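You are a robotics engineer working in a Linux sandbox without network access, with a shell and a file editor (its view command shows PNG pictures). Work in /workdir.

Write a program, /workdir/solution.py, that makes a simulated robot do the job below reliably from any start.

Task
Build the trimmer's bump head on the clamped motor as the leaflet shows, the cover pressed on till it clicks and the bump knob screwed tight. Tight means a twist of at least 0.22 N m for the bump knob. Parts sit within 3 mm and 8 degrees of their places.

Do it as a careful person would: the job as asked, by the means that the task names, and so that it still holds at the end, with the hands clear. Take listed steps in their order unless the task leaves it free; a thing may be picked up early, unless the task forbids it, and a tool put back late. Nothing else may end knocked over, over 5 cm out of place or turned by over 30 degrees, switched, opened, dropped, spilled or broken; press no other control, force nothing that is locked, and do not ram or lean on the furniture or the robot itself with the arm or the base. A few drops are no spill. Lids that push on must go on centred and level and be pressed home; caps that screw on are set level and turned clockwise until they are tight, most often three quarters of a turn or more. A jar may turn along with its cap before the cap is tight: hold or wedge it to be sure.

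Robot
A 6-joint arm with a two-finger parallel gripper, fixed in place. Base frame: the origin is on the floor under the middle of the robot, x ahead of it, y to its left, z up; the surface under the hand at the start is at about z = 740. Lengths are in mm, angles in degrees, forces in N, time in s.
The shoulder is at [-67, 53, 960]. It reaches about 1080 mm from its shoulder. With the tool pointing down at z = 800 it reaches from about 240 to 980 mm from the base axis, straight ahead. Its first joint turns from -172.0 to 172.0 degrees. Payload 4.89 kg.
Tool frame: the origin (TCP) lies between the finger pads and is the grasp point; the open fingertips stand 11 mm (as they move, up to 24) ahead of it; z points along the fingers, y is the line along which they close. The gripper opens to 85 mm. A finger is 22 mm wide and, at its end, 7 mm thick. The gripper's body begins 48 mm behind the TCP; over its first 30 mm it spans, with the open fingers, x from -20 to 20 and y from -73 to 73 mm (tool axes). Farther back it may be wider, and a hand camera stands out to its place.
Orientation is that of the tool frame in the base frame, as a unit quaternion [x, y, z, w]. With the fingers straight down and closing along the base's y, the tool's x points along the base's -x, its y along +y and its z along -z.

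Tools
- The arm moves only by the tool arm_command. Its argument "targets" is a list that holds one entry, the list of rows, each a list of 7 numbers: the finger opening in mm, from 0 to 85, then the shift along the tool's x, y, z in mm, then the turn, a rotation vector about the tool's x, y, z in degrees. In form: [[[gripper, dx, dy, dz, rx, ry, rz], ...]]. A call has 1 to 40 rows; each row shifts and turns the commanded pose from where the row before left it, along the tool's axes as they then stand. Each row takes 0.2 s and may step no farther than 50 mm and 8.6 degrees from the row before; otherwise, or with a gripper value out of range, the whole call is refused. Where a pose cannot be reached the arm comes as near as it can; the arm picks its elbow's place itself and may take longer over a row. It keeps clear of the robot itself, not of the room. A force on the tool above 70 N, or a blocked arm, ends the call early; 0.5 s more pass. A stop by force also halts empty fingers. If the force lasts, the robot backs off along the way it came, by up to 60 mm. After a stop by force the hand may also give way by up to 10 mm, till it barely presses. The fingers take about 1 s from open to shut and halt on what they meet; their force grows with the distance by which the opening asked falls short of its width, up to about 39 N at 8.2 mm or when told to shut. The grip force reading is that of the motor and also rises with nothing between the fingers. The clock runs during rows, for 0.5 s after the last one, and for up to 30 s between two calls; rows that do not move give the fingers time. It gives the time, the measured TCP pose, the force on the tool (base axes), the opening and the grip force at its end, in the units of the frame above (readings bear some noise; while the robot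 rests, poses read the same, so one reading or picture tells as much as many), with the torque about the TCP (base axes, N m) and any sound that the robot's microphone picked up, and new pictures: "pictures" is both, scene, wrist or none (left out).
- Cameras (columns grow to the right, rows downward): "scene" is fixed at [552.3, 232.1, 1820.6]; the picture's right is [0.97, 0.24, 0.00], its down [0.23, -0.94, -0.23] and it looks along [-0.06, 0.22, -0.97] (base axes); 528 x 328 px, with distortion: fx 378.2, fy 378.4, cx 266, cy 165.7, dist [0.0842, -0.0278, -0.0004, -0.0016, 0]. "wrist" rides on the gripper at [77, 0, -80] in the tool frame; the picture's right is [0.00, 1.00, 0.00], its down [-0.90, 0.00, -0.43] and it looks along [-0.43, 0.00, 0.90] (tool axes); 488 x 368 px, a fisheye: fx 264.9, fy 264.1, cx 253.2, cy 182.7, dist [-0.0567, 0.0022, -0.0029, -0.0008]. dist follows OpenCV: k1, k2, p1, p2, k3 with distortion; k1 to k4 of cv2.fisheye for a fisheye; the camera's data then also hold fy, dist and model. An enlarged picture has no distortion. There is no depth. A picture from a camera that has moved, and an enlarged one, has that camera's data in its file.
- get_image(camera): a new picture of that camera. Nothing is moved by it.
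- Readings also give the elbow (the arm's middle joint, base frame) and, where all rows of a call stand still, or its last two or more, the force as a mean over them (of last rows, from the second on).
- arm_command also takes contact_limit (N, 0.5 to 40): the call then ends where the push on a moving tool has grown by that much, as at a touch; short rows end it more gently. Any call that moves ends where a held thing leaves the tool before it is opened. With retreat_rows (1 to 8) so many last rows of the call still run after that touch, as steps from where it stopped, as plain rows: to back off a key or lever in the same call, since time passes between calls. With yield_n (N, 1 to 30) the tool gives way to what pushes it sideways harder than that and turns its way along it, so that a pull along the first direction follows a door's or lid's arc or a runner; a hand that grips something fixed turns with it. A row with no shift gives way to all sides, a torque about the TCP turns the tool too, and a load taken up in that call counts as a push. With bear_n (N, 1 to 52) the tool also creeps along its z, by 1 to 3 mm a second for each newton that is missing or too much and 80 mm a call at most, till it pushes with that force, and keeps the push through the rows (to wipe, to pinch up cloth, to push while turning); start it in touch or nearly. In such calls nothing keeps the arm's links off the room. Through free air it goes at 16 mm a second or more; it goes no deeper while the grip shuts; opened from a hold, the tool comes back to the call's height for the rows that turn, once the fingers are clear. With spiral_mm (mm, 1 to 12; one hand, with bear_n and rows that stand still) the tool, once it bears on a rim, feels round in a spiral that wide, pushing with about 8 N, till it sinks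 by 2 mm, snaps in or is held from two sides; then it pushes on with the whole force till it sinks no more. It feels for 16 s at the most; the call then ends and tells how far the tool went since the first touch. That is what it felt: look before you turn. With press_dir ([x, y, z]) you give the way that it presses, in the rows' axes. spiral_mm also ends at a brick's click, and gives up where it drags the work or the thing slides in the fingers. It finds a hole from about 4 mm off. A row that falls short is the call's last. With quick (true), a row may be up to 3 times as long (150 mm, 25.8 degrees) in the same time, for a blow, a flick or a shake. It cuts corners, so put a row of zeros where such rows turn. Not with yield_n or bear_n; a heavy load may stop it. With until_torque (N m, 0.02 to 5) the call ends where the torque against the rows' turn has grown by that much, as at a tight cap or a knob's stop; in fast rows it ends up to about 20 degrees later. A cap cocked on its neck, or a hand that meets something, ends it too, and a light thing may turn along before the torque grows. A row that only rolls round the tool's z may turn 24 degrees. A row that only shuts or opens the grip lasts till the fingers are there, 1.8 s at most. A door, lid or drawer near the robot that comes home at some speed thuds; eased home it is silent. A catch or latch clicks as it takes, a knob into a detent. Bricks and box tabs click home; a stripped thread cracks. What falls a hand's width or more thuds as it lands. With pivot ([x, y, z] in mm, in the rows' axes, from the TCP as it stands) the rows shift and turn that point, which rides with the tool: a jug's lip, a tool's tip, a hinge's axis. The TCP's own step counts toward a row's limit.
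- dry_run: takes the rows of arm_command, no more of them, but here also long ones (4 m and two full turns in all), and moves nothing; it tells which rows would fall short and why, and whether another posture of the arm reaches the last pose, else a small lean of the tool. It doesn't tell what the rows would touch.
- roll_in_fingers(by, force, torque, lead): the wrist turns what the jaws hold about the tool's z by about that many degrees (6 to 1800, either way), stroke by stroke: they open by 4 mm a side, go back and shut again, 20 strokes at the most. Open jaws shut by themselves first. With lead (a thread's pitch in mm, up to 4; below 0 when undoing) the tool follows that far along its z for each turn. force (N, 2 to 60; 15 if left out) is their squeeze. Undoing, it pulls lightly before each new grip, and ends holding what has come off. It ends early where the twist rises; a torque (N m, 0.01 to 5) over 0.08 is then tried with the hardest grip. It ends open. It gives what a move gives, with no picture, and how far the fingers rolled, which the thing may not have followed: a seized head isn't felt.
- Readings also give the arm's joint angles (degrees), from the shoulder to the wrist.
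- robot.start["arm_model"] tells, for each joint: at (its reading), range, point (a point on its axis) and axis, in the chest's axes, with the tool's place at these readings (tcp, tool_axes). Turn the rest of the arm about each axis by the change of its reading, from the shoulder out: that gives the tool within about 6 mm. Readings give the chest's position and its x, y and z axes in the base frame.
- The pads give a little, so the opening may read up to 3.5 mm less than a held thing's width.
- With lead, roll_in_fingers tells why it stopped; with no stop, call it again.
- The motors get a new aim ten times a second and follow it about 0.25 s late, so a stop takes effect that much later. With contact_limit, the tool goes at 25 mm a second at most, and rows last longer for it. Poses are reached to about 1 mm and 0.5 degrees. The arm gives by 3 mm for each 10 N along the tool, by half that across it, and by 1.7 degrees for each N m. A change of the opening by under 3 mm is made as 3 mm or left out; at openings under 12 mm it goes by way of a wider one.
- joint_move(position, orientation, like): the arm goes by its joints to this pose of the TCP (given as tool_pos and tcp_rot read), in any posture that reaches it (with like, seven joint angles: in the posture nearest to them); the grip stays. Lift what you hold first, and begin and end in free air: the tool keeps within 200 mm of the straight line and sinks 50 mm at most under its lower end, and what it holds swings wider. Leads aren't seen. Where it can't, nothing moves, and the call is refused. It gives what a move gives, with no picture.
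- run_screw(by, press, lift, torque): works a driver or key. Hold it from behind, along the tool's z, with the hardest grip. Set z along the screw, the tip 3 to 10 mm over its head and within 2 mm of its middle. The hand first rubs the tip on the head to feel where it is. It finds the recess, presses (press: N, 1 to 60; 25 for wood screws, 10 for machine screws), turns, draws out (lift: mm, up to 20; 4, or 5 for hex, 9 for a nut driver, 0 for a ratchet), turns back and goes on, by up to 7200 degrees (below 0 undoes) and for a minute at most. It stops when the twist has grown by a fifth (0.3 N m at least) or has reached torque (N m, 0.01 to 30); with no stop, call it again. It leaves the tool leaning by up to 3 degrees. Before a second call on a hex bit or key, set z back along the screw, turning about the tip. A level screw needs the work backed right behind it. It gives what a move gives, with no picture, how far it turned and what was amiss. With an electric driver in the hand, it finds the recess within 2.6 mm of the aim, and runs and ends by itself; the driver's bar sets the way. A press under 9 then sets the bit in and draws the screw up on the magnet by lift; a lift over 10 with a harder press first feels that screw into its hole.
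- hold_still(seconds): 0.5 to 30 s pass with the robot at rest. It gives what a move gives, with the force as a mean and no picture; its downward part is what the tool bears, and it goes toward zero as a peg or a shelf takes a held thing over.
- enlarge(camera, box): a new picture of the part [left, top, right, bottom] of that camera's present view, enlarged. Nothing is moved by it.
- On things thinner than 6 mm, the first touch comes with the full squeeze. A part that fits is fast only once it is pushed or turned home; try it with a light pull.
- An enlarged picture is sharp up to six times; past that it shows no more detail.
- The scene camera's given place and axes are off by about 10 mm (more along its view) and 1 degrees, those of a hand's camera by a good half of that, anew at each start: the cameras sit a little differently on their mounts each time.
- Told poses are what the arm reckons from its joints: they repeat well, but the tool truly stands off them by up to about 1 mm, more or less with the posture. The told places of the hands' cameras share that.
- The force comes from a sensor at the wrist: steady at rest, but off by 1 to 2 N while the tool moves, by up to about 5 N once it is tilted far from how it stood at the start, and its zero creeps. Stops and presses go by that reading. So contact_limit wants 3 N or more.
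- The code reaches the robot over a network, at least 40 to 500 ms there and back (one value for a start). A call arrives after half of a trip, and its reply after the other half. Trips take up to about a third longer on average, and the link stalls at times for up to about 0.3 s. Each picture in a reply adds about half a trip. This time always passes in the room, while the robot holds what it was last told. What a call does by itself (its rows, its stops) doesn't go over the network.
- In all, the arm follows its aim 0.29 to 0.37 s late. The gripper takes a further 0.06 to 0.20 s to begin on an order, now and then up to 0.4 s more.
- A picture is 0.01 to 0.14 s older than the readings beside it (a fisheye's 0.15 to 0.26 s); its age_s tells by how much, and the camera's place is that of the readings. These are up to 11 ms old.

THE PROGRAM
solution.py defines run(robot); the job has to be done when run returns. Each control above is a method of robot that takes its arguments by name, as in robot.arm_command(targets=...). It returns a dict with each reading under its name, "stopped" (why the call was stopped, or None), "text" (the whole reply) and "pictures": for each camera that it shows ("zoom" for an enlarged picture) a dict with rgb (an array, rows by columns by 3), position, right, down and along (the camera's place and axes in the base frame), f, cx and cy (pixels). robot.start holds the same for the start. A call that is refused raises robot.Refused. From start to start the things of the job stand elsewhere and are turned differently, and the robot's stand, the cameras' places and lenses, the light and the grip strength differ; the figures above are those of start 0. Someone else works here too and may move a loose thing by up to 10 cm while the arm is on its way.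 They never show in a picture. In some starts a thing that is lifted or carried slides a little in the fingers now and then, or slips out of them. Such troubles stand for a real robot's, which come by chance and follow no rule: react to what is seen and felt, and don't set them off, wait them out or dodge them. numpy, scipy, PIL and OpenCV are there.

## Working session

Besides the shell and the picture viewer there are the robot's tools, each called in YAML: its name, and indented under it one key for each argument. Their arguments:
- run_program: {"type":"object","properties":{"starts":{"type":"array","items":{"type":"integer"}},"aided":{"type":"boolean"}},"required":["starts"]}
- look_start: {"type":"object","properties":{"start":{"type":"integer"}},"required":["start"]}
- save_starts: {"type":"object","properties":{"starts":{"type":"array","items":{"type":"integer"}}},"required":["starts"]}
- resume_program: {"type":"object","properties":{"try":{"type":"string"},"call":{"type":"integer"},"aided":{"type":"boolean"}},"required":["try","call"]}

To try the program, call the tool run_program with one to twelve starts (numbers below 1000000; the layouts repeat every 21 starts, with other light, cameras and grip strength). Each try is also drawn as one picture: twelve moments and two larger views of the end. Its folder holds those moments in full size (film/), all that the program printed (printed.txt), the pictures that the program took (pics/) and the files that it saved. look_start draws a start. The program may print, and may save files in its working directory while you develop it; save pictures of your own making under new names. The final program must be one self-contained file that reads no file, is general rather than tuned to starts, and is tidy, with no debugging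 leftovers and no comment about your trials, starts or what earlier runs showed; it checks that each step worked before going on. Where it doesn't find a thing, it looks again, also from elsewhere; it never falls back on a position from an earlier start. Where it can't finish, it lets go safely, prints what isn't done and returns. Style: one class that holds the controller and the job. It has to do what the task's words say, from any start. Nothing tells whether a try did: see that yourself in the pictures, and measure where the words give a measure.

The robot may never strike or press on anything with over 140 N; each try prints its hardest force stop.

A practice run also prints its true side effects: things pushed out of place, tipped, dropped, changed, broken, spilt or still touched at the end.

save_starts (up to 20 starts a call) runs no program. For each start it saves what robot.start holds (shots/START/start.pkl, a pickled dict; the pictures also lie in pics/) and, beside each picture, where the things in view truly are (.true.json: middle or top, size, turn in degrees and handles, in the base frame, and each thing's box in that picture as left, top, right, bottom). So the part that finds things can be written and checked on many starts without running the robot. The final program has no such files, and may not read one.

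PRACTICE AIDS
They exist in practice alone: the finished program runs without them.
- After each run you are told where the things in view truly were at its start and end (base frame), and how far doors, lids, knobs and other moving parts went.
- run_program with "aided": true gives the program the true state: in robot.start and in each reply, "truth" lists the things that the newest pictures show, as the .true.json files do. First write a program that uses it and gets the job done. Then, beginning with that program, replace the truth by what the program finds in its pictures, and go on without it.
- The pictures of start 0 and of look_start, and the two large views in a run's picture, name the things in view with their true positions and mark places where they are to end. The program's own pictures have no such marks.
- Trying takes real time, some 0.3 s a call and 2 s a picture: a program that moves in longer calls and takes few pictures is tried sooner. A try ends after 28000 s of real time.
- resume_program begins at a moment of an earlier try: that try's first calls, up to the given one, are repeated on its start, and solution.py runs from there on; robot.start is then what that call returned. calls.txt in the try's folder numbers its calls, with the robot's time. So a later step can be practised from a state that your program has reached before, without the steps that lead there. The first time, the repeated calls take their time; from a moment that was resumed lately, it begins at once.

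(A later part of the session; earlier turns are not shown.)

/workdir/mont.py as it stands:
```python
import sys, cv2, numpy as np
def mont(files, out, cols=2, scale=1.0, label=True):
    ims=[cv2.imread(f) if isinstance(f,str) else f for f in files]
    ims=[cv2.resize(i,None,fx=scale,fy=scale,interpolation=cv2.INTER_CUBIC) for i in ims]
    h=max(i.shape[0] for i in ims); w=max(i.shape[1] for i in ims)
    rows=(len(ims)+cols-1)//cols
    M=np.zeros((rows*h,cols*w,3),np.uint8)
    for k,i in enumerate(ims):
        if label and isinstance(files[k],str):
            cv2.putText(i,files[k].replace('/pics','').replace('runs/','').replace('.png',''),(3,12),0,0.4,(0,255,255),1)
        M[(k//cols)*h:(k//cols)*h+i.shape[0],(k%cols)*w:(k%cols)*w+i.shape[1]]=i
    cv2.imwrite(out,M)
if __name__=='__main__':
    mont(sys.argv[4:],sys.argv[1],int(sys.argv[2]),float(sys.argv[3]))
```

```bash
cd /workdir; sed -n 1,420p solution.py
```

```text
"""Builds the trimmer's bump head on the clamped motor.

Lengths are in mm and angles in degrees. Poses are 4 x 4 matrices in the base frame. A part's own frame has its
origin in the middle of its underside; the motor's lies on the table under the shaft, with y along the pole.
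"""
from contextlib import suppress
from itertools import product

import cv2
import numpy as np
from scipy.spatial import cKDTree
from scipy.spatial.distance import cdist
from scipy.spatial.transform import Rotation

TABLE = 740.0
HOUSING_FLOOR, SHAFT_TIP = 55.0, 117.0
TALLEST_PART, BOX_HEIGHT = 46.0, 80.0
TRAVEL = TABLE + SHAFT_TIP + 40.0
FINGER_REACH = ([0, 15, 25, 35, 45, 55, 70, 85], [24.3, 24.3, 24.0, 23.0, 21.8, 20.2, 16.3, 11.0])
WRIST_BACK, WRIST_LINK, WRIST_SIDE, WRIST_RADIUS, ARM_REACH = 242.0, 100.0, 134.0, 62.0, 806.0
ELBOW_ROOM, WRIST_ROOM = 510.0, 290.0
KNOB_PITCH, KNOB_SNUG, KNOB_TIGHT = 1.25, 0.33, 0.45
# the merit that a match needs where the part should be, upright on the open table, and to end the search for a better one
EXPECTED, ON_TABLE, CERTAIN = 0.75, 1.05, 1.5

# tips: height of the fingertips on the part; width: opening that holds it; wide: opening on the way to it;
# tint: the way in which its red, green and blue differ from the table's; stray: merit needed where it may have fallen
PARTS = dict(
    cover=dict(radius=52.6, height=19.0, tips=9.5, width=49.0, wide=62.0, tint=(1, 1, 1), stray=1.25),
    housing=dict(radius=47.5, height=36.0, tips=23.0, width=5.2, wide=20.0, tint=(-1, -1, 0), stray=1.25),
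    spool=dict(radius=38.0, height=46.0, tips=27.0, width=36.8, wide=52.0, tint=(-1, -1, 0), stray=1.15),
    knob=dict(radius=23.0, height=25.0, tips=4.0, width=45.8, wide=58.0, tint=(1, -1, 0), stray=1.0),
    eyelet=dict(radius=10.5, height=16.5, tips=7.0, width=12.0, wide=24.0, tint=(0, 0, 0), stray=1.3),
    collar=dict(radius=12.0, height=8.0, tips=1.5, width=23.9, wide=36.0, tint=(0, 1, -1), stray=1.25),
    spring=dict(radius=9.6, height=21.5, tips=8.0, width=19.6, wide=32.0, tint=(0, -1, 1), stray=0.9),
)
# where a fallen part is taken (distance from its axis, height and width), and the tilt from which it safely rights itself
FALLEN = dict(cover=(35, 5, 35.0, 70), spool=(0, 11, 75.5, 30), knob=(0, 9, 45.8, 30),
              eyelet=(0, 8, 12.0, 20), collar=(0, 4, 23.9, 30), spring=(0, 11, 19.6, 20))
# the small parts are the same either way up
SMALL = ('eyelet', 'collar', 'spring')
# the leaflet's order, with each part's place in the motor's frame
STEPS = [('housing', (0, 0, 50)), ('eyelet', (45.3, 0, 61)), ('eyelet', (-45.3, 0, 61)), ('spring', (0, 0, 59)),
         ('collar', (0, 0, 81)), ('spool', (0, 0, 55)), ('cover', (0, 0, 80)), ('knob', (0, 0, 101))]


class BumpHeadBuilder:
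    def __init__(self, robot):
        self.robot = robot
        self.state = start = robot.start
        self.opening = 85.0
        self.shapes = self.make_shapes()
        self.fisheye = start['pictures']['wrist']
        self.lens = self.inv(self.tool) @ self.camera_frame(self.fisheye)
        self.mounts = dict(wrist=np.eye(4), scene=np.eye(4))
        self.shoulder = np.add(start['chest position'], start['arm_model']['point'][0])
        self.table = TABLE
        self.motor = self.leaflet = self.clutter = self.held = None
        self.loose, self.built, self.trail, self.vain = [], [], [], []

    # ---------------------------------------------------------------- frames

    inv = staticmethod(np.linalg.inv)

    @staticmethod
    def frame(pos=(0, 0, 0), turn=(0, 0, 0)):
        T = np.eye(4)
        T[:3, :3] = Rotation.from_rotvec(np.radians(np.array(turn, float))).as_matrix()
        T[:3, 3] = pos
        return T

    @staticmethod
    def apply(T, points):
        return np.asarray(points, float) @ T[:3, :3].T + T[:3, 3]

    @staticmethod
    def turn_of(T):
        return np.degrees(Rotation.from_matrix(T[:3, :3]).as_rotvec())

    @staticmethod
    def wrap(angle, period=360.0):
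        return (angle + period / 2) % period - period / 2

    @staticmethod
    def apart(A, B):
        return float(np.hypot(*(A - B)[:2, 3]))

    @staticmethod
    def tilt_of(axis):
        """The rotation vector that takes straight up to this axis."""
        side = np.hypot(axis[0], axis[1])
        return np.degrees(np.arctan2(side, axis[2])) * np.array([-axis[1], axis[0], 0]) / (side + 1e-12)

    def yaw_of(self, T):
        return np.degrees(np.arctan2(T[1, 0], T[0, 0]))

    def bearing(self, point):
        return np.degrees(np.arctan2(point[1] - self.shoulder[1], point[0] - self.shoulder[0]))

    def upright(self, point, heading):
        return self.frame(point, (0, 0, heading)) @ self.frame(turn=(0, 180, 0))

    def raised(self, T, height):
        return self.frame((0, 0, height)) @ T

    def along(self, T, way, height):
        return self.frame(way * height / way[2]) @ T

    def middle(self, kind, pose):
        return self.apply(pose, (0, 0, PARTS[kind]['height'] / 2))

    def hull(self, kind, pose):
        return self.apply(pose, self.shapes[kind]['hull'])

    def resting(self, kind, place, pose):
        """The pose moved so that the part, turned as it is, lies with its middle over the place."""
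        return self.frame(np.subtract(place, (*self.middle(kind, pose)[:2], self.hull(kind, pose)[:, 2].min()))) @ pose

    def turned(self, kind, pose, turns):
        """The pose turned about the plumb line through the part's middle, as far as that shows."""
        if not self.shapes[kind]['period'] and abs(pose[2, 2]) > 0.98:
            return [pose]
        middle = self.middle(kind, pose)
        return [self.frame(middle, (0, 0, turn)) @ self.frame(-middle) @ pose for turn in turns]

    def alike(self, kind, pose):
        """The poses in which the part looks and fits just as in this one."""
        ends = [pose] + [pose @ self.frame((0, 0, PARTS[kind]['height']), (180, 0, 0))] * (kind in SMALL)
        return [end @ self.frame(turn=(0, 0, turn)) for end in ends for turn in range(0, 360, self.shapes[kind]['period'] or 10)]

    def twist(self, T):
        """How far a tool pose is turned about its own axis from facing away from the robot."""
        level = self.frame(turn=-self.tilt_of(-T[:3, 2])) @ T
        return self.wrap(self.yaw_of(level) + 180 - self.bearing(T[:3, 3]))

    @property
    def tool(self):
        T = self.frame(self.state['tool_pos'])
        T[:3, :3] = Rotation.from_quat(self.state['tcp_rot']).as_matrix()
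        return T

    # ---------------------------------------------------------------- shapes

    @staticmethod
    def arc(radius, z, count, start=0.0, stop=360.0):
        t = np.radians(start + (stop - start) * (np.arange(count) + 0.5) / count)
        return np.c_[radius * np.cos(t), radius * np.sin(t), 0 * t + z, -np.sin(t), np.cos(t), 0 * t]

    @staticmethod
    def line(a, b, count):
        a, b = np.array(a, float), np.array(b, float)
        share = (np.arange(count)[:, None] + 1) / (count + 1)
        return np.c_[a + share * (b - a), np.tile((b - a) / np.linalg.norm(b - a), (count, 1))]

    def make_shapes(self):
        """Edge points with their tangents, and solids (tubes and boxes), of everything that is looked for."""
        arc, line = self.arc, self.line

        def mirrored(*edges):
            return np.vstack([np.vstack(edges) * np.tile((x, y, 1), 2) for x in (1, -1) for y in (1, -1)])

        def rectangle(x, y, z, count):
            return mirrored(line((0, y, z), (x, y, z), count), line((x, 0, z), (x, y, z), count))

        def ribs(radius, z):
            t = np.radians(np.arange(0, 361, 7.5))
            r = radius - 1.55 * np.abs(np.sin(6 * t))
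            corners = np.c_[r * np.cos(t), r * np.sin(t), 0 * t + z]
            return np.vstack([line(a, b, 1) for a, b in zip(corners, corners[1:])])

        def shape(top, lower=(), rough=(), under=(), limbs=(), tubes=(), boxes=(), period=0):
            hull = [arc(tube[1], z, 36)[:, :3] for tube in tubes for z in tube[2:]]
            hull += [[(x, y, z) for x in box[:2] for y in box[2:4] for z in box[4:]] for box in boxes]
            return dict(outline=np.vstack([*top, *rough]), edges=np.vstack([*top, *lower]), under=under,
                        hull=np.vstack(hull), limbs=limbs, tubes=tubes, boxes=boxes, period=period)

        slant = np.tan(np.radians(30))
        eyelet = [(-6, -2.5, -8.5, 8.5, 0, 16.5), (2.5, 6, -8.5, 8.5, 0, 16.5), (-3, 3, -5.4, 5.4, 0, 16.5)]
        bores = [arc(2.6, x, 16)[:, (2, 0, 1, 5, 3, 4)] + (0, 0, 8.25, 0, 0, 0) for x in (-6, 6)]
        return dict(
            motor=shape([rectangle(69.7, 49.6, 4.1, 18)],
                        [rectangle(7, 5.25, 57.2, 3), arc(4.97, 95.1, 20), arc(3.96, 115.3, 24), arc(2.96, 117, 20)],
                        rough=[arc(38, 24, 60, 115, 425)] + [line((x, 45, 28), (x, 150, 28), 30) for x in (-13, 13)],
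                        limbs=[(4.97, 60, 94, 14), (3.92, 97, 114, 8)],
                        tubes=[(-1, 37, 0, 43), (-1, 30, 0, 49), (-1, 4.97, 0, 95.1), (-1, 3.92, 0, 115.3), (-1, 2.96, 0, 117)],
                        boxes=[(-69.7, 69.7, -49.6, 49.6, 0, 4.1), (-7, 7, -5.25, 5.25, 0, 57.2), (-14, 14, 0, 150, 12, 42),
                               (-24, 24, 110, 142, 0, 32)], period=360),
            leaflet=shape([line((-210, 0, 1), (210, 0, 1), 60)]
                          + [line((x, z * slant - 12, z), (x, z * slant + 12, z), 5) for x in (-210, 210) for z in (20, 55, 90, 125)],
                          boxes=[(-212, 212, z * slant - 2, 195, 0, z + 10) for z in range(0, 260, 10)], period=360),
            housing=shape([mirrored(arc(47.5, 36, 16, 19, 90), arc(44, 36, 16, 19, 90),
                                    line((43.6, 6.2, 36), (47, 6.2, 36), 3), line((47, 6.2, 36), (47, 13, 36), 4)),
                           arc(12.5, 9, 28), rectangle(7.45, 5.7, 9, 4)],
                          [arc(47.5, 0, 48), mirrored(*[line((x, 6.2, 12), (x, 6.2, 36), 6) for x in (43.6, 47)])],
                          tubes=[(-1, 47.5, 0, 5), (-1, 12.5, 0, 9), (44, 47.5, 0, 36)], period=180),
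            eyelet=shape([mirrored(line((6, 0, 16.5), (6, 8.5, 16.5), 7), line((2.5, 8.5, 16.5), (6, 8.5, 16.5), 4),
                                   line((2.5, 5.4, 16.5), (2.5, 8.5, 16.5), 3), line((0, 5.4, 16.5), (2.5, 5.4, 16.5), 2))],
                         [mirrored(line((6, 8.5, 0), (6, 8.5, 16.5), 8), line((2.5, 8.5, 0), (2.5, 8.5, 16.5), 8),
                                   line((6, 0, 0), (6, 8.5, 0), 3), line((2.5, 8.5, 0), (6, 8.5, 0), 3))],
                         under=[mirrored(line((2.5, 0, 0), (2.5, 8.5, 0), 4), line((2.5, 0, 16.5), (2.5, 5.4, 16.5), 3),
                                         line((0, 5.4, 0), (2.5, 5.4, 0), 2)), *bores], boxes=eyelet, period=180),
            web=shape([mirrored(*[line((0, 5.4, z), (2.2, 5.4, z), 6) for z in (0, 16.5)])], boxes=eyelet),
            spring=shape([arc(9.6, 21.1, 40), arc(8.2, 21.1, 40)], [arc(9.6, 0.4, 40)], under=[arc(9.6, z, 24) for z in (5, 9, 13, 17)],
                         limbs=[(9.6, 1, 21, 8)], tubes=[(8.2, 9.6, 0, 21.1)]),
            collar=shape([arc(12, 8, 48), arc(5.5, 8, 32)], [arc(12, 0, 48), arc(5.5, 0, 32)], limbs=[(12, 0, 8, 4)],
                         tubes=[(5.5, 12, 0, 8)]),
            spool=shape([arc(38, 24, 72), arc(19, 45, 40), arc(5.5, 46, 24)], [arc(38, 0, 60), arc(19, 24.1, 40)],
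                        under=[arc(13.5, 0, 32), arc(38, 12, 48)], limbs=[(19, 24, 45, 6), (38, 0, 24, 6)],
                        tubes=[(5.5, 38, 0, 24), (5.5, 19, 0, 45)]),
            cover=shape([arc(52.6, 6.6, 72), arc(24, 19, 48), arc(20.4, 19, 48)], [arc(52.6, 0.4, 72), arc(24, 8.2, 48)],
                        under=[arc(49.7, 0, 72), arc(21.3, 4.5, 48)],
                        tubes=[(49.7, 52.6, 0, 6.6), (20.4, 52.6, 4.5, 6.6), (20.4, 24, 5, 19)]),
            knob=shape([arc(20.1, 21.4, 72)], [ribs(24, 2)], under=[arc(21.7, 0, 48), arc(4.5, 0, 16)],
                       limbs=[(23.8, 2, 15, 3)], tubes=[(-1, 6, 0, 25), (-1, 20, 0, 21.4), (-1, 22.35, 0, 15)], period=30),
        )

    @staticmethod
    def reach(gap):
        """How far the fingertips stand ahead of the TCP."""
        return float(np.interp(gap, *FINGER_REACH))

    def fingers(self, gap):
        tip, inner = self.reach(gap), gap / 2
        boxes = [(-12, 12, inner, inner + 8.5, tip - 40, tip + 0.5), (-14, 14, inner + 2, inner + 35, -60, tip - 30)]
        return dict(tubes=(), boxes=boxes + [(a, b, -d, -c, e, f) for a, b, c, d, e, f in boxes])

    def hand_points(self, gap):
        """Points on the fingers, the gripper's body and its camera, in the tool's frame."""
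        tip, inner = self.reach(gap), gap / 2
        slabs = [(-x, x, side * inner, side * (inner + y), tip - back) for side in (-1, 1)
                 for back, x, y in ((0, 11, 7), (18, 11, 8), (26, 11, 11), (34, 11, 15), (42, 14, 25), (50, 20, 31))]
        slabs += [(-20, 20, -54 - inner / 2.2, 54 + inner / 2.2, -48), (-20, 20, -61 - inner / 3.5, 61 + inner / 3.5, -62),
                  (-38, 38, -45, 45, -76), (55, 100, -25, 25, -66), (40, 110, -25, 25, -90), (-48, 48, -48, 48, -150)]
        return np.array([(x, y, z) for x0, x1, y0, y1, z in slabs for pitch in [4 if z > -10 else 9]
                         for x in np.linspace(x0, x1, int((x1 - x0) / pitch) + 2)
                         for y in np.linspace(y0, y1, int(abs(y1 - y0) / pitch) + 2)])

    # ---------------------------------------------------------------- room and reach

    def things(self):
        fixed = [(kind, pose) for kind, pose in (('motor', self.motor), ('leaflet', self.leaflet)) if pose is not None]
        return fixed + [(part['kind'], part['pose']) for part in self.built + self.loose]

    def head(self):
        return [('motor', self.motor)] + [(part['kind'], part['pose']) for part in self.built]

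    def room(self, points):
        """The distance of each point from the nearest known thing; only the housing counts as hollow."""
        room = np.full(len(points), 200.0)
        for kind, pose in self.things():
            x, y, z = self.apply(self.inv(pose), points).T
            r = np.hypot(x, y)
            for inner, outer, _, top in self.shapes[kind]['tubes']:
                room = np.minimum(room, np.max([inner - r if inner > 30 else -z, r - outer, z - top, -z], axis=0))
            for x0, x1, y0, y1, _, top in self.shapes[kind]['boxes']:
                room = np.minimum(room, np.max([x0 - x, x - x1, y0 - y, y - y1, z - top, -z], axis=0))
        if self.clutter is not None:
            beside = self.clutter.query(points[:, :2], distance_upper_bound=200)[0] - 8
            room = np.minimum(room, np.maximum(beside, points[:, 2] - TABLE - BOX_HEIGHT))
        return room

    def ground(self, point):
        """The height of the flat surface under the point: the housing's floor, the motor's plate or the table."""
        x, y, z = self.apply(self.inv(self.motor), point)
        if self.built and 12.5 < np.hypot(x, y) < 42 and z > HOUSING_FLOOR:
            return self.table + HOUSING_FLOOR
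        return self.table + 4.1 * (abs(x) < 69.7 and abs(y) < 49.6)

    def wrist(self, T):
        """The wrist's three joints for a tool pose."""
        last = T[:3, 3] - WRIST_BACK * T[:3, 2]
        angle = np.radians(self.bearing(last)) - np.arcsin(min(1.0, WRIST_SIDE / np.hypot(*(last - self.shoulder)[:2])))
        side = np.array([-np.sin(angle), np.cos(angle), 0])
        link = np.cross(T[:3, 2], side)
        middle = last - WRIST_LINK * link / np.linalg.norm(link)
        return np.array([middle - WRIST_SIDE * side, middle, last])

    def reachable(self, T, hand):
        """Whether the arm can take this pose and rise from it, with hand and wrist clear of the table and of the arm itself."""
        joints = self.wrist(T)
        out, sideways = joints[0] - self.shoulder, T[:3, 2] @ (joints[1] - joints[0]) / WRIST_SIDE
        stretch = max(np.linalg.norm(out + (0, 0, rise)) for rise in (0, max(0.0, TRAVEL - T[2, 3])))
        if stretch > ARM_REACH or np.hypot(*out[:2]) < WRIST_ROOM or abs(sideways) > 0.75 or abs(self.twist(T)) > 140:
            return False
        if joints[:, 2].min() < TABLE + WRIST_RADIUS + 12:
            return False
        return bool((self.apply(T, hand)[:, 2] > self.table + np.where(hand[:, 2] > 0, 0.5, 7.0)).all())

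    def clearance(self, T, hand):
        room = self.room(np.vstack([self.wrist(T), self.apply(T, hand)]))
        return min(room[:3].min() - WRIST_RADIUS, room[3:].min())

    # ---------------------------------------------------------------- motion

    def send(self, rows, rehearse=False, **options):
        rows = [[self.opening] + [float(v) for v in row] for row in rows]
        for first in range(0, len(rows), 40):
            targets = [rows[first:first + 40]]
            if rehearse and "meet the robot's body" in self.robot.dry_run(targets=targets)['text']:
                raise InterruptedError('the arm would meet itself')
            self.state = self.robot.arm_command(targets=targets, **options)
            if self.held and not self.holding(self.held):
                self.trail.append((self.tool @ self.held['in_hand'])[:3, 3])
                self.held = None
                raise InterruptedError('the part slipped out of the fingers')
            if self.state['stopped']:
                break
        return self.state['stopped']

    def path(self, start, goal, step=40.0):
        """Poses on the direct way, kept off the robot's body and turning so that the last joint stays in its range."""
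        ends = np.array([start[:3, 3], goal[:3, 3]]) - self.shoulder
        nearest = min(ELBOW_ROOM, *np.hypot(ends[:, 0], ends[:, 1]))

        def points(count):
            line = np.linspace(*ends, count + 1)
            line[:, :2] *= np.maximum(1, nearest / np.hypot(line[:, :1], line[:, 1:2]))
            return self.shoulder + line

        tilts = [self.tilt_of(-T[:3, 2]) for T in (start, goal)]
        heading = self.bearing(start[:3, 3]) + self.twist(start)
        spin = self.twist(goal) - self.twist(start) + self.wrap(self.bearing(goal[:3, 3]) - self.bearing(start[:3, 3]))
        length = 40 * np.linalg.norm(np.diff(points(40), axis=0), axis=1).max()
        count = int(max(length / step, (abs(spin) + np.linalg.norm(tilts[1] - tilts[0])) / 8.2)) + 1
        return [self.frame(point, tilts[0] + share * (tilts[1] - tilts[0])) @ self.upright((0, 0, 0), heading + share * spin)
                for point, share in zip(points(count), np.linspace(0, 1, count + 1))]

    def follow(self, path, **options):
        """Runs through the poses, after a dry run if the tool leans far in one of them."""
        steps = [self.inv(a) @ b for a, b in zip(path, path[1:])]
        steep = max(T[2, 2] for T in path) > -0.8
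        return self.send([[*s[:3, 3], *self.turn_of(s)] for s in steps], rehearse=steep, **options)

    def move(self, goal, step=40.0, **options):
        return self.follow(self.path(self.tool, goal, step), **options)

    def lift(self, height, step=40.0, **options):
        return self.move(self.raised(self.tool, height), step, **options)

    def route(self, goal):
        """Poses up from here and over everything that stands between here and the goal; loads go slowly and low."""
        points, step = self.hand_points(self.state['finger_gap']), 40.0
        if self.held:
            points, step = np.vstack([points, self.hull(self.held['kind'], self.held['in_hand'])]), 20.0
        path, heights = self.path(self.tool, goal, step), []
        for T in path:
            T = self.raised(T, TABLE + TALLEST_PART + 10 - self.apply(T, points)[:, 2].min() if self.held else TRAVEL - T[2, 3])
            rise = next((rise for rise in range(0, 250, 10) if self.clearance(self.raised(T, rise), points) > 12), 250)
            heights.append(T[2, 3] + rise)
        heights[0], heights[-1] = max(heights[0], self.tool[2, 3]), max(heights[-1], goal[2, 3])
        rows = np.arange(len(path))
        heights = np.max(heights - 20.0 * np.abs(rows - rows[:, None]), axis=1)
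        path = [self.raised(T, height - T[2, 3]) for T, height in zip(path, heights)]
        return self.path(self.tool, path[0], step) + path

    def travel(self, goal, **options):
        if self.apart(self.tool, goal) > 25 or np.linalg.norm(self.turn_of(self.inv(self.tool) @ goal)) > 20:
            self.follow(self.route(goal))
        for _ in range(3):
            if np.linalg.norm((self.tool - goal)[:3, 3]) < 1.5 and np.linalg.norm(self.turn_of(self.inv(self.tool) @ goal)) < 1:
                return
            if self.move(goal, 25.0, **options):
                break
        if np.linalg.norm((self.tool - goal)[:3, 3]) > 5:
            raise InterruptedError('the arm did not get where it was sent')

    def settle(self, goal):
        """Homes in on the goal; the small hops carry the joints through their dead band."""
        for attempt in range(7):
            self.move(self.raised(goal, 1.2 * (attempt % 2)))
            if self.apart(self.tool, goal) < 0.25 + 0.03 * attempt:
                break

    def jaws(self, opening):
        if opening != self.opening:
            self.opening = float(opening)
            self.send([[0] * 6])

    # ---------------------------------------------------------------- pictures

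    @staticmethod
    def camera_frame(picture):
        T = np.eye(4)
        T[:3, :3] = Rotation.from_matrix(np.array([picture['right'], picture['down'], picture['along']]).T).as_matrix()
        T[:3, 3] = picture['position']
        return T

    def make_view(self, picture, camera):
        return dict(image=cv2.GaussianBlur(np.asarray(picture['rgb'], np.float32), (0, 0), 0.7), camera=camera,
                    told=self.camera_frame(picture), f=picture['f'], centre=np.array([picture['cx'], picture['cy']]),
                    tool=self.tool, gap=self.state['finger_gap'])

    def camera(self, view):
        return view['told'] @ self.mounts.get(view['camera'], np.eye(4))

    def project(self, view, points):
        q = self.apply(self.inv(self.camera(view)), points)
        return view['centre'] + view['f'] * q[..., :2] / np.maximum(q[..., 2:], 1.0)

    def in_picture(self, view, points):
        pixels = self.project(view, points)
        return ((pixels > 4) & (pixels < np.array(view['image'].shape[1::-1]) - 5)).all(axis=-1)

    def close_up(self, point, radius):
        """An enlarged picture from the hand's camera that holds a ball of this radius round the point."""
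        lens = self.fisheye
        q = self.apply(self.inv(self.tool @ self.lens @ self.mounts['wrist']), point)
        angle = np.arctan2(np.hypot(*q[:2]), q[2])
        out = lens['f'] * angle * (1 + lens['dist'][0] * angle ** 2)
        pixel = (lens['cx'], lens['cy']) + out * q[:2] / (np.hypot(*q[:2]) + 1e-9)
        half = np.clip(lens['f'] * np.arctan(radius / np.linalg.norm(q)), 40, 180)
        pixel = np.clip(pixel, half, np.array(lens['rgb'].shape[1::-1]) - half)
        box = [int(round(v)) for v in (*(pixel - half), *(pixel + half))]
        return self.make_view(self.robot.enlarge(camera='wrist', box=box)['pictures']['zoom'], 'wrist')

    def overview(self, zoom=4):
        """The scene camera's whole view, pieced together from enlarged tiles."""
        scene = self.robot.start['pictures']['scene']
        height, width = scene['rgb'].shape[:2]
        whole = dict(scene, f=zoom * scene['f'], cx=zoom * scene['cx'], cy=zoom * scene['cy'],
```

run_program:
  starts: [193,194,195,196,197,198,199,200,201]
  aided: false

```text
start 193: the program ran to its end; ended at 728 s after 359 calls; force stops 0; side effects: none; picture: runs/045_start193/film.png
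truly, at the start (base frame, mm): spool housing middle [486.0, 277.0, 758.0], turned -27.0 degrees; line eyelet middle [617.0, 568.0, 748.0], turned -163.0 degrees; line eyelet middle [623.0, 496.0, 748.0], turned -63.0 degrees; coil spring middle [588.0, 234.0, 751.0], turned 166.0 degrees; thrust collar middle [781.0, 390.0, 744.0], turned 54.0 degrees; wound spool middle [696.0, 124.0, 763.0], turned -168.0 degrees; housing cover middle [498.0, 525.0, 749.0], turned 154.0 degrees; bump knob middle [951.0, 262.0, 753.0], turned 78.0 degrees
truly, at the end (base frame, mm): spool housing middle [655.0, 371.0, 808.0], turned -45.0 degrees; housing cover middle [655.0, 371.0, 830.0], turned 141.0 degrees; bump knob middle [654.0, 371.0, 853.0], turned 77.0 degrees; leaflet middle [868.0, 646.0, 873.0], turned -47.0 degrees
Trouble with the knob: the part slipped out of the fingers.

start 194: the program ran to its end; ended at 695 s after 322 calls; force stops 0; side effects: none; picture: runs/045_start194/film.png
truly, at the start (base frame, mm): spool housing middle [504.0, 465.0, 758.0], turned -52.0 degrees; line eyelet middle [569.0, 669.0, 748.0], turned -138.0 degrees; line eyelet middle [533.0, 610.0, 748.0], turned 12.0 degrees; coil spring middle [727.0, 501.0, 751.0], turned 163.0 degrees; thrust collar middle [765.0, 327.0, 744.0], turned -111.0 degrees; wound spool middle [629.0, 350.0, 763.0], turned 71.0 degrees; housing cover middle [385.0, 730.0, 749.0], turned -54.0 degrees; bump knob middle [694.0, 419.0, 753.0], turned 148.0 degrees
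truly, at the end (base frame, mm): spool housing middle [619.0, 548.0, 808.0], turned -45.0 degrees; housing cover middle [619.0, 548.0, 830.0], turned -75.0 degrees; bump knob middle [619.0, 548.0, 853.0], turned 127.0 degrees; leaflet middle [893.0, 675.0, 873.0], turned -54.0 degrees

start 195: the program ran to its end; ended at 762 s after 330 calls; force stops 0; side effects: none; picture: runs/045_start195/film.png
truly, at the start (base frame, mm): spool housing middle [560.0, -421.0, 758.0], turned -22.0 degrees; line eyelet middle [745.0, -533.0, 748.0], turned -46.0 degrees; line eyelet middle [653.0, -509.0, 748.0], turned 88.0 degrees; coil spring middle [294.0, -574.0, 751.0], turned -28.0 degrees; thrust collar middle [493.0, -636.0, 744.0], turned -56.0 degrees; wound spool middle [444.0, -342.0, 763.0], turned 15.0 degrees; housing cover middle [582.0, -223.0, 749.0], turned 136.0 degrees; bump knob middle [383.0, -633.0, 753.0], turned 150.0 degrees
truly, at the end (base frame, mm): spool housing middle [442.0, -513.0, 808.0], turned 44.0 degrees; housing cover middle [442.0, -513.0, 830.0], turned 99.0 degrees; bump knob middle [442.0, -513.0, 853.0], turned 141.0 degrees; leaflet middle [609.0, -786.0, 873.0], turned -137.0 degrees

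start 196: the program ran to its end; ended at 623 s after 302 calls; force stops 0; side effects: none; picture: runs/045_start196/film.png
truly, at the start (base frame, mm): spool housing middle [475.0, 490.0, 758.0], turned -4.0 degrees; line eyelet middle [615.0, 685.0, 748.0], turned 127.0 degrees; line eyelet middle [668.0, 640.0, 748.0], turned 60.0 degrees; coil spring middle [865.0, 318.0, 751.0], turned -55.0 degrees; thrust collar middle [623.0, 352.0, 744.0], turned -178.0 degrees; wound spool middle [859.0, 498.0, 763.0], turned -41.0 degrees; housing cover middle [552.0, 752.0, 749.0], turned 147.0 degrees; bump knob middle [652.0, 273.0, 753.0], turned 45.0 degrees
truly, at the end (base frame, mm): spool housing middle [655.0, 513.0, 808.0], turned -45.0 degrees; housing cover middle [655.0, 513.0, 830.0], turned 134.0 degrees; bump knob middle [654.0, 513.0, 853.0], turned 40.0 degrees; leaflet middle [906.0, 737.0, 873.0], turned -35.0 degrees

start 197: the program ran to its end; ended at 658 s after 363 calls; force stops 0; side effects: none; picture: runs/045_start197/film.png
truly, at the start (base frame, mm): spool housing middle [572.0, 637.0, 758.0], turned -32.0 degrees; line eyelet middle [633.0, 419.0, 748.0], turned 76.0 degrees; line eyelet middle [817.0, 530.0, 748.0], turned -169.0 degrees; coil spring middle [650.0, 596.0, 751.0], turned -43.0 degrees; thrust collar middle [846.0, 350.0, 744.0], turned -23.0 degrees; wound spool middle [744.0, 621.0, 763.0], turned -160.0 degrees; housing cover middle [415.0, 678.0, 749.0], turned -143.0 degrees; bump knob middle [755.0, 240.0, 753.0], turned 149.0 degrees
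truly, at the end (base frame, mm): housing cover middle [690.0, 477.0, 830.0], turned -167.0 degrees; bump knob middle [689.0, 477.0, 853.0], turned 35.0 degrees; leaflet middle [958.0, 715.0, 873.0], turned -45.0 degrees

start 198: the program ran to its end; ended at 667 s after 322 calls; force stops 0; side effects: none; picture: runs/045_start198/film.png
truly, at the start (base frame, mm): spool housing middle [450.0, 383.0, 758.0], turned -139.0 degrees; line eyelet middle [540.0, 792.0, 748.0], turned -177.0 degrees; line eyelet middle [565.0, 395.0, 748.0], turned 76.0 degrees; coil spring middle [703.0, 463.0, 751.0], turned 92.0 degrees; thrust collar middle [577.0, 275.0, 744.0], turned -175.0 degrees; wound spool middle [763.0, 557.0, 763.0], turned 58.0 degrees; housing cover middle [290.0, 646.0, 749.0], turned 81.0 degrees; bump knob middle [835.0, 180.0, 753.0], turned 135.0 degrees
truly, at the end (base frame, mm): housing cover middle [584.0, 513.0, 830.0], turned 53.0 degrees; bump knob middle [583.0, 513.0, 853.0], turned 161.0 degrees; leaflet middle [845.0, 760.0, 873.0], turned -41.0 degrees

start 199: the program ran to its end; ended at 653 s after 335 calls; force stops 0; side effects: none; picture: runs/045_start199/film.png
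truly, at the start (base frame, mm): spool housing middle [385.0, 431.0, 758.0], turned -166.0 degrees; line eyelet middle [449.0, 698.0, 748.0], turned -56.0 degrees; line eyelet middle [698.0, 582.0, 748.0], turned 66.0 degrees; coil spring middle [434.0, 616.0, 751.0], turned 156.0 degrees; thrust collar middle [563.0, 638.0, 744.0], turned -127.0 degrees; wound spool middle [677.0, 431.0, 763.0], turned 125.0 degrees; housing cover middle [302.0, 712.0, 749.0], turned 72.0 degrees; bump knob middle [777.0, 261.0, 753.0], turned -44.0 degrees
truly, at the end (base frame, mm): housing cover middle [512.0, 514.0, 830.0], turned 44.0 degrees; bump knob middle [512.0, 513.0, 853.0], turned -17.0 degrees; leaflet middle [732.0, 790.0, 873.0], turned -57.0 degrees
Trouble with the spool: the part slipped out of the fingers.

start 200: the program ran to its end; ended at 675 s after 376 calls; force stops 0; side effects: none; picture: runs/045_start200/film.png
truly, at the start (base frame, mm): spool housing middle [505.0, 637.0, 758.0], turned 172.0 degrees; line eyelet middle [756.0, 608.0, 748.0], turned -150.0 degrees; line eyelet middle [595.0, 414.0, 748.0], turned -41.0 degrees; coil spring middle [838.0, 237.0, 751.0], turned 122.0 degrees; thrust collar middle [592.0, 507.0, 744.0], turned 125.0 degrees; wound spool middle [818.0, 359.0, 763.0], turned -120.0 degrees; housing cover middle [414.0, 822.0, 749.0], turned -19.0 degrees; bump knob middle [766.0, 481.0, 753.0], turned 36.0 degrees
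truly, at the end (base frame, mm): housing cover middle [655.0, 583.0, 830.0], turned -47.0 degrees; bump knob middle [654.0, 583.0, 853.0], turned 40.0 degrees; leaflet middle [925.0, 747.0, 873.0], turned -31.0 degrees

start 201: the program ran to its end; ended at 738 s after 345 calls; force stops 0; side effects: none; picture: runs/045_start201/film.png
truly, at the start (base frame, mm): spool housing middle [375.0, 431.0, 758.0], turned -20.0 degrees; line eyelet middle [295.0, 743.0, 748.0], turned 32.0 degrees; line eyelet middle [319.0, 786.0, 748.0], turned 54.0 degrees; coil spring middle [374.0, 784.0, 751.0], turned -62.0 degrees; thrust collar middle [626.0, 618.0, 744.0], turned -152.0 degrees; wound spool middle [751.0, 500.0, 763.0], turned 178.0 degrees; housing cover middle [102.0, 853.0, 749.0], turned -46.0 degrees; bump knob middle [629.0, 683.0, 753.0], turned 51.0 degrees
truly, at the end (base frame, mm): spool housing middle [401.0, 626.0, 808.0], turned 0.0 degrees; housing cover middle [401.0, 626.0, 830.0], turned -72.0 degrees; bump knob middle [400.0, 625.0, 853.0], turned 57.0 degrees; leaflet middle [443.0, 948.0, 873.0], turned -5.0 degrees
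```

```bash
cd /workdir; export OMP_NUM_THREADS=1 OPENBLAS_NUM_THREADS=1; cat dev/insp.py; python3 dev/insp.py 045; for d in runs/045_*; do echo "== $d"; cat $d/printed.txt; done; cmp solution.py dev/job_v10.py && echo same
```

```text
import sys,glob,json,numpy as np,cv2
sys.path.insert(0,'/workdir')
from mont import mont
run=sys.argv[1]; out=[]
for p in sorted(glob.glob('runs/%s_start*'%run)):
    calls=[l.split() for l in open(p+'/calls.txt') if l[0].isdigit()]
    n=[int(c[0]) for c in calls if c[-1]=='enlarge']
    files=sorted(glob.glob(p+'/pics/*_zoom.json'),key=lambda f:int(f.split('/')[-1].split('_')[0]))
    J=[json.load(open(f)) for f in files]
    last=np.array(J[-1]['position'])
    # inspection views: camera about where the last one was, only lower
    sel=[f for f,j in zip(files[34:],J[34:]) if np.hypot(*(np.array(j['position'])-last)[:2])<8 and np.dot(j['along'],J[-1]['along'])>0.9995 and -60<j['position'][2]-last[2]<2]
    print(p,len(sel))
    for f in sel[-5:]:
        im=cv2.imread(f.replace('.json','.png')); im=(255*(cv2.resize(im,(200,200))/255)**0.7).astype(np.uint8)
        cv2.putText(im,p.split('start')[1],(3,14),0,0.5,(0,255,255)); out.append(im)
mont(out,'v/insp.png',10,0.8)
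runs/045_start193 6
runs/045_start194 6
runs/045_start195 10
runs/045_start196 6
runs/045_start197 6
runs/045_start198 6
runs/045_start199 6
runs/045_start200 6
runs/045_start201 6
== runs/045_start193
Trouble with the knob: the part slipped out of the fingers.
== runs/045_start194
== runs/045_start195
== runs/045_start196
== runs/045_start197
== runs/045_start198
== runs/045_start199
Trouble with the spool: the part slipped out of the fingers.
== runs/045_start200
== runs/045_start201
same
```

```bash
cd /workdir; sed -n 960,1291p solution.py
```

```text
        fallen = kind in FALLEN and pose[2, 2] < np.cos(np.radians(FALLEN[kind][3] + 15))
        if kind in SMALL and self.hull(kind, pose)[:, 2].max() < TABLE + 85 and self.ground(self.middle(kind, pose)) > TABLE + 20:
            grips, plumb = self.narrow_grips(kind, pose), np.array([0, 0, 1.0])
        else:
            grips = self.righting_grips(kind, pose) if fallen else self.grips(kind)
        for grip in grips:
            T = pose @ grip['pose']
            cost, way = grip['cost'] + 0.02 * abs(self.twist(T)), -T[:3, 2] if low else plumb
            if grip['wide'] not in hands:
                hands[grip['wide']] = self.hand_points(grip['wide'])
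            hand = hands[grip['wide']]
            if cost < best[0] and way[2] > 0.4 and all(self.reachable(self.along(T, way, rise), hand) for rise in (0, 75)):
                room = min(self.clearance(self.along(T, way, rise), hand) for rise in (0, 20, 45))
                cost += 0.3 * max(0, 15 - room) + 4 * max(0, 4 - room) + 10 * max(0, 1 - room)
                best = min(best, (cost, dict(grip, room=room, way=way, low=low)), key=lambda item: item[0])
        if best[1] is None or best[1]['room'] < -3:
            raise InterruptedError('there is no way to take hold of it')
        return best[1]

    def sight(self, part, doubt):
        """Measures a loose part anew with the hand's camera; false if its place is in sight and it is not there."""
        kind, pose = part['kind'], part['pose']
        middle, hull = self.middle(kind, pose), self.hull(kind, pose)
        # the faint, black on black edges of a fallen spool show better in a wider picture
        view = self.close_up(middle, PARTS[kind]['radius'] + doubt + (26 if kind == 'spool' and pose[2, 2] < 0.7 else 6))
        grounded = abs(hull[:, 2].min() - self.ground(middle)) < 5
        free = grounded and self.room(hull).min() > 3
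        spread = (2, 2, 0.3 if free or kind in SMALL else 1.5, 3, 3, 4)
        if free and pose[2, 2] > 0.7:
            pose, spread = self.frame((*pose[:2, 3], self.ground(middle)), (0, 0, self.yaw_of(pose))), (2, 2, 0, 0, 0, 4)
        elif free or grounded and kind in SMALL:
            upturned = self.frame(turn=-self.tilt_of(-pose[:3, 2])) @ pose
            pose = self.resting(kind, (*middle[:2], self.ground(middle)), upturned if pose[2, 2] < -0.9 else pose)
        merit, pose = self.locate(view, kind, self.turned(kind, pose, range(-84, 91, 6)), (doubt, doubt, 0), spread)
        # seen aslant, the two edges of an upturned cover's rim are easily mixed up, so small shifts are not believed
        if merit > EXPECTED and not (kind == 'cover' and pose[2, 2] < -0.7 and self.apart(pose, part['pose']) < 8):
            poses = self.alike(kind, self.by_its_web(view, pose) if kind == 'eyelet' else pose)
            part['pose'] = min(poses, key=lambda T: np.linalg.norm((T - part['pose'])[:3, :3]) - T[2, 2])
        return merit > EXPECTED or pose is None

    def by_its_web(self, view, pose):
        """An eyelet has the same outline when turned a quarter round its bore; the ends of its web tell the two apart."""
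        other = pose @ self.frame((0, 8.25, 8.25), (90, 0, 0))
        return other if self.merit(view, 'web', other, self.head()) > self.merit(view, 'web', pose, self.head()) + 0.5 else pose

    def approach(self, part):
        """Brings the open fingers right over a part, looking on the way; returns the grip, or None if it is gone."""
        near = False
        for _ in range(6):
            grip, before = self.plan_grip(part), part['pose']
            self.jaws(grip['wide'])
            goal, heights = before @ grip['pose'], self.hull(part['kind'], before)[:, 2]
            tips = max(heights.max() + 10, heights.min() + (0 if near else 70))
            goal = self.along(goal, grip['way'], tips - self.apply(goal, self.hand_points(grip['wide']))[:, 2].min())
            self.travel(goal, **(dict(contact_limit=8) if near else {}))
            if not self.sight(part, 22 if grip['low'] and not near else 10):
                break
            if near and self.apart(before, part['pose']) < 3 and np.linalg.norm(self.turn_of(self.inv(before) @ part['pose'])) < 10:
                return grip
            near = self.apart(before, part['pose']) < 15
        return None

    def holding(self, grip):
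        excess = self.state['finger_gap'] - grip['width']
        return -3.2 < excess < 3.2 + grip.get('askew', 0) and 'left the tool' not in str(self.state['stopped'])

    def measure_held(self):
        """Measures how the upright part sits in the fingers, in which it may have slid; false if it is not seen there."""
        kind, pose = self.held['kind'], self.tool @ self.held['in_hand']
        view = self.close_up(self.middle(kind, pose), PARTS[kind]['radius'] + 12)
        axes = self.frame(turn=(0, 0, np.degrees(np.arctan2(self.tool[1, 1], self.tool[0, 1])) - 90))
        spread = (0.6, 1, 1.5, 0.7, 1, 1.5)
        merit, pose = self.locate(view, kind, self.turned(kind, pose, range(-6, 7, 2)), (0, 2, 8), spread, axes, 9)
        if merit and PARTS[kind]['radius'] > 30:
            merit, pose = self.locate(view, kind, self.turned(kind, pose, (0, -2, 2)), (0, 2, 2), spread, axes)
        if merit > EXPECTED:
            self.held['in_hand'] = self.inv(self.tool) @ pose
        return merit > EXPECTED

    def pick(self, part):
        """Tries once to take hold of a loose part and lift it."""
        kind = part['kind']
        self.forget(part)
        self.vain.append(self.middle(kind, part['pose']))
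        self.trail = self.trail or self.vain[-1:]
        grip = self.approach(part)
        if grip is None:
            self.examine(kind, (*self.vain[-1][:2], self.ground(self.vain[-1])), 22)
            return False
        goal, way = part['pose'] @ grip['pose'], grip['way']
        self.settle(self.along(goal, way, self.tool[2, 3] - goal[2, 3]))
        self.move(goal, 4.0, contact_limit=6)
        down = self.tool[2, 3] < goal[2, 3] + 4.5
        if down:
            self.jaws(0)
        if not (down and self.holding(grip)):
            self.jaws(grip['wide'])
            self.move(self.along(self.tool, way, 60), 10.0)
            return False
        self.held = dict(grip, kind=kind, in_hand=self.inv(self.tool) @ part['pose'])
        self.trail = [self.vain.pop()]
        if grip['low']:
            self.move(self.along(self.tool, way, 25), 8.0)
        elif self.lift(TABLE + SHAFT_TIP + 8 - self.hull(kind, part['pose'])[:, 2].min(), 4.0, contact_limit=15):
            self.let_go()
            return False
        return True

    def let_go(self, rise=50):
        """Takes the load off, opens the fingers a little and draws them up."""
        push = self.state['contact_force'][2]
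        if push > 3:
            self.lift(0.3 * (push - 2), 1.0)
        held, self.held = self.held, None
        self.trail = [(self.tool @ held['in_hand'])[:3, 3]]
        self.jaws(min(85, held['width'] + held.get('askew', 0) + (5 if held['kind'] == 'eyelet' else 9)))
        self.lift(rise, 10.0)

    def free_places(self, radius):
        """The roomiest place on the table near the hand, and the same for ever shorter reaches of the arm."""
        places = self.apply(self.motor, [(x, y, 0) for x in range(-300, 301, 20) for y in range(-160, 61, 20)])
        far, room = np.linalg.norm((places - self.shoulder)[:, :2], axis=1), self.room(places)
        worth = np.minimum(room, radius + 70) - 0.02 * np.linalg.norm(places - self.tool[:3, 3], axis=1)
        best = [np.argmax(worth - np.maximum(0, far - reach)) for reach in (800, 660, 560)]
        return [places[i] for i in dict.fromkeys(best) if i == best[0] or room[i] > radius + 30]

    def withdrawal(self, kind, T):
        """The poses by which the fingers leave a part; a cover falls on level ones, so they dip and steepen till it slides off."""
        if kind != 'cover' or T[2, 2] < -0.8:
            return [T @ self.frame((0, 0, -20))]
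        out = -T[:3, 2] * (1, 1, 0) / np.hypot(*T[:2, 2])
        steep = self.frame(turn=-self.tilt_of(-T[:3, 2]) * (1 - 25 / np.degrees(np.arccos(-T[2, 2])))) @ T
        steep[:3, 3] = T[:3, 3] + 80 * out
        steep = self.raised(steep, self.table + 4 - self.apply(steep, self.hand_points(44))[:, 2].min())
        return [self.frame(20 * out - (0, 0, 18)) @ T, steep, self.frame(40 * out) @ steep]

    def set_down(self, steepest=74):
        """Puts the held part on a free place, so near to upright that it rights itself or else on its side, and looks at it."""
        kind, hand = self.held['kind'], self.hand_points(self.held['wide'])
        in_hand = min(self.alike(kind, self.held['in_hand']), key=lambda T: T[2, 2])
        slant = np.degrees(np.arctan2(in_hand[0, 2], -in_hand[2, 2]))
        steady = FALLEN[kind][3] if kind in FALLEN else 30
        tilts = [*range(0, steady + 1, 5), 90, abs(slant)] if abs(in_hand[1, 2]) < 0.7 else [abs(slant)]
        options = []
        for (rank, place), tilt, heading in product(enumerate(self.free_places(PARTS[kind]['radius'])), tilts, range(0, 360, 15)):
            lean = slant - np.sign(slant) * tilt
            T = self.upright((0, 0, 0), heading) @ self.frame(turn=(0, lean, 0))
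            T = self.resting(kind, place, T @ in_hand) @ self.inv(in_hand)
            poses = [T, *self.withdrawal(kind, T)] if abs(lean) < steepest else []
            if poses and all(self.reachable(pose, hand) for pose in poses):
                room = min(self.clearance(pose, hand) for pose in poses)
                cost = tilt + 60 * (tilt > steady) + 2 * max(0, abs(lean) - 45) + 0.05 * abs(self.twist(T)) + 8 * max(0, 15 - room)
                options.append((cost + 10 * rank, T, place))
        if not options:
            raise RuntimeError(f'there is no place for the {kind}')
        _, goal, place = min(options, key=lambda option: option[0])
        self.travel(self.raised(goal, 25))
        self.lift(-34, 1.5, contact_limit=5)
        self.let_go(rise=0.1)
        for pose in self.withdrawal(kind, self.tool):
            self.move(pose, 6.0, contact_limit=12)
        self.lift(30, 10.0)
        if kind != 'cover' and self.face(place, 180 + PARTS[kind]['radius']):
            self.examine(kind, place, 12 + PARTS[kind]['radius'])

    # ---------------------------------------------------------------- fitting a part

    def height_over(self, seat):
        return (self.tool @ self.held['in_hand'])[2, 3] - seat[2, 3]

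    def hover(self, seat):
        """Holds the part level over its seat; returns the seat, turned as the part is, or None if it is not seen."""
        kind, hand = self.held['kind'], self.hand_points(self.held['width'] + 9)

        def cost(place):
            T = place @ self.inv(self.held['in_hand'])
            return (1000 * (not self.reachable(self.raised(T, 70), hand)) + abs(self.twist(T))
                    + 10 * max(0, -self.clearance(self.raised(T, 45), hand)))

        seat = min((place for place in self.alike(kind, seat) if place[2, 2] > 0), key=cost)
        over = self.raised(seat, self.motor[2, 3] + (92 if kind == 'eyelet' else SHAFT_TIP + 6) - seat[2, 3])
        self.travel(self.raised(over @ self.inv(self.held['in_hand']), 8))
        if not self.measure_held():
            return None
        self.settle(over @ self.inv(self.held['in_hand']))
        return seat

    def lower(self, seat):
        """Lowers the held part by touch, feeling round where it catches; true once it is seen down on its seat.

        The housing rocks under an eyelet that catches, so each new try with an eyelet begins above the rim.
        """
        kind = self.held['kind']
        slack, rim = dict(cover=5, knob=10).get(kind, 3), 26 if kind == 'eyelet' else 0
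        ring = [(radius * np.cos(angle), radius * np.sin(angle), 0) for radius, count in ((0.8, 6), (1.6, 8))
                for angle in np.pi / 2 + np.arange(count) * 2 * np.pi / count]
        centre, tries = seat, [(0, 0, 0)] * 2 + ring
        while tries:
            shift, before = tries.pop(0), max(self.height_over(seat), rim)
            goal = centre @ self.frame(shift) @ self.inv(self.held['in_hand'])
            if len(tries) <= len(ring):
                self.lift(before + 2.5 - self.height_over(seat), 4.0)
                self.settle(self.raised(goal, before + 2.5))
            self.move(self.raised(goal, -2), 1.2, contact_limit=4.5)
            if self.height_over(seat) < slack:
                self.measure_held()
                pose = self.tool @ self.held['in_hand']
                return self.height_over(seat) < slack and self.apart(pose, seat) < 2.5 and pose[2, 2] > np.cos(np.radians(6))
            if max(self.height_over(seat), rim) < before - 4:
                centre, tries = centre @ self.frame(shift), [(0, 0, 0)] + ring
        return False

    def press_cover(self):
        """Presses the cover down till it clicks."""
        for _ in range(16):
            self.lift(-1.5, 0.5)
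            if any(sound in str(self.state.get('heard')) for sound in ('snap', 'click')):
                return True
            if self.state['contact_force'][2] > 48:
                break
        return False

    def screw_knob(self, seat):
        """Starts the knob on its thread, then turns it stroke by stroke till it is down and tight."""
        pivot = [float(v) for v in self.held['in_hand'][:2, 3]] + [0.0]
        self.send([[0] * 6] * 3, bear_n=5)
        self.send([[0, 0, 0, 0, 0, 8]] * 16, bear_n=5, until_torque=KNOB_SNUG, pivot=pivot)
        self.let_go(rise=0.1)
        grip = self.upright((*seat[:2, 3], seat[2, 3] + PARTS['knob']['tips'] + self.reach(46)), self.bearing(seat[:3, 3]))
        tight = False
        for _ in range(8):
            rise = np.clip(self.tool[2, 3] - 0.8 - grip[2, 3], 0, 8)
            self.jaws(60)
            self.settle(self.raised(grip, rise))
            self.state = self.robot.roll_in_fingers(by=720, force=20, torque=KNOB_SNUG, lead=KNOB_PITCH)
            self.opening = self.state['finger_gap']
            tight = bool(self.state['stopped'] or not rise) and self.tighten_knob(grip)
            if tight:
                break
        self.lift(50, 10.0)
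        return tight

    def tighten_knob(self, grip):
        """Turns the knob on with the hardest grip; true once it has twice borne well over the twist asked for."""
        self.settle(grip @ self.frame(turn=(0, 0, -60)))
        self.state = self.robot.hold_still(seconds=0.5)
        zero, borne = self.state['torque'][2], 0
        self.jaws(0)
        for _ in range(30):
            self.send([[0, 0, 0, 0, 0, 2]] * 2)
            borne += self.state['torque'][2] - zero > KNOB_TIGHT
            if borne == 2:
                break
        self.jaws(60)
        return borne == 2

    def inspect(self, kind, seat):
        """The part's measured pose if it is seen at its seat, else None."""
        for twist in (0, 70, -70):
            if self.face(self.middle(kind, seat), 200, twist):
                view = self.close_up(self.middle(kind, seat), PARTS[kind]['radius'] + 10)
                merit, pose = self.locate(view, kind, self.turned(kind, seat, range(-15, 16, 3)), (3.5, 3.5, 0), (1, 1, 1, 1, 1, 2))
                if merit > EXPECTED and np.linalg.norm((pose - seat)[:3, 3]) < 2.8:
                    return pose
        return None

    def put_on(self, kind, seat):
        """Fits the held part and lets it go; false if it would not go home."""
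        for _ in range(2):
            place = self.hover(seat)
            if place is None:
                break
            if self.lower(place):
                if kind == 'knob':
                    return self.screw_knob(seat)
                if kind != 'cover' or self.press_cover():
                    self.let_go()
                    return True
            self.lift(self.motor[2, 3] + SHAFT_TIP + 8 - seat[2, 3] - self.height_over(seat), 5.0)
        return False

    def attempt(self, kind, seat):
        """Fetches the part and tries to fit it: true if it is on, false if it would not go, None if it did not come to that."""
        if self.held:
            self.set_down()
        part = self.find(kind, seat)
        if kind not in ('cover', 'knob') and np.linalg.norm((part['pose'] - seat)[:3, 3]) < 2.8:
            self.forget(part)
            return True
        return self.put_on(kind, seat) if self.pick(part) and self.held['proper'] else None

    def install(self, kind, seat):
        misfits = 0
        for _ in range(16):
            try:
                fitted = self.attempt(kind, seat)
                pose = self.inspect(kind, seat) if fitted else None
                if pose is not None:
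                    self.built.append(dict(kind=kind, pose=pose))
                    self.trail, self.vain = [], []
                    return
                misfits += fitted is not None
            except InterruptedError as trouble:
                print(f'Trouble with the {kind}: {trouble}.')
                self.lift(20, 10.0)
            if misfits > 3:
                break
        raise RuntimeError(f'the {kind} could not be fitted')

    def seat_of(self, kind, place):
        if kind in ('eyelet', 'cover'):
            housing = self.built[0]['pose']
            return self.frame((*housing[:2, 3], self.motor[2, 3]), (0, 0, self.yaw_of(housing))) @ self.frame(place)
        return self.motor @ self.frame(place)

    def build(self):
        try:
            self.prepare()
            for kind, place in STEPS:
                self.install(kind, self.seat_of(kind, place))
        except (RuntimeError, InterruptedError, self.robot.Refused) as trouble:
            print(f'Stopped: {trouble}. Not done:', ', '.join(kind for kind, _ in STEPS[len(self.built):]))
            with suppress(RuntimeError, InterruptedError, self.robot.Refused):
                if self.held:
                    self.set_down(steepest=5)
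        self.held = None
        with suppress(InterruptedError, self.robot.Refused):
            self.lift(max(20.0, TRAVEL + 30 - self.tool[2, 3]), 20.0)


def run(robot):
    BumpHeadBuilder(robot).build()
```

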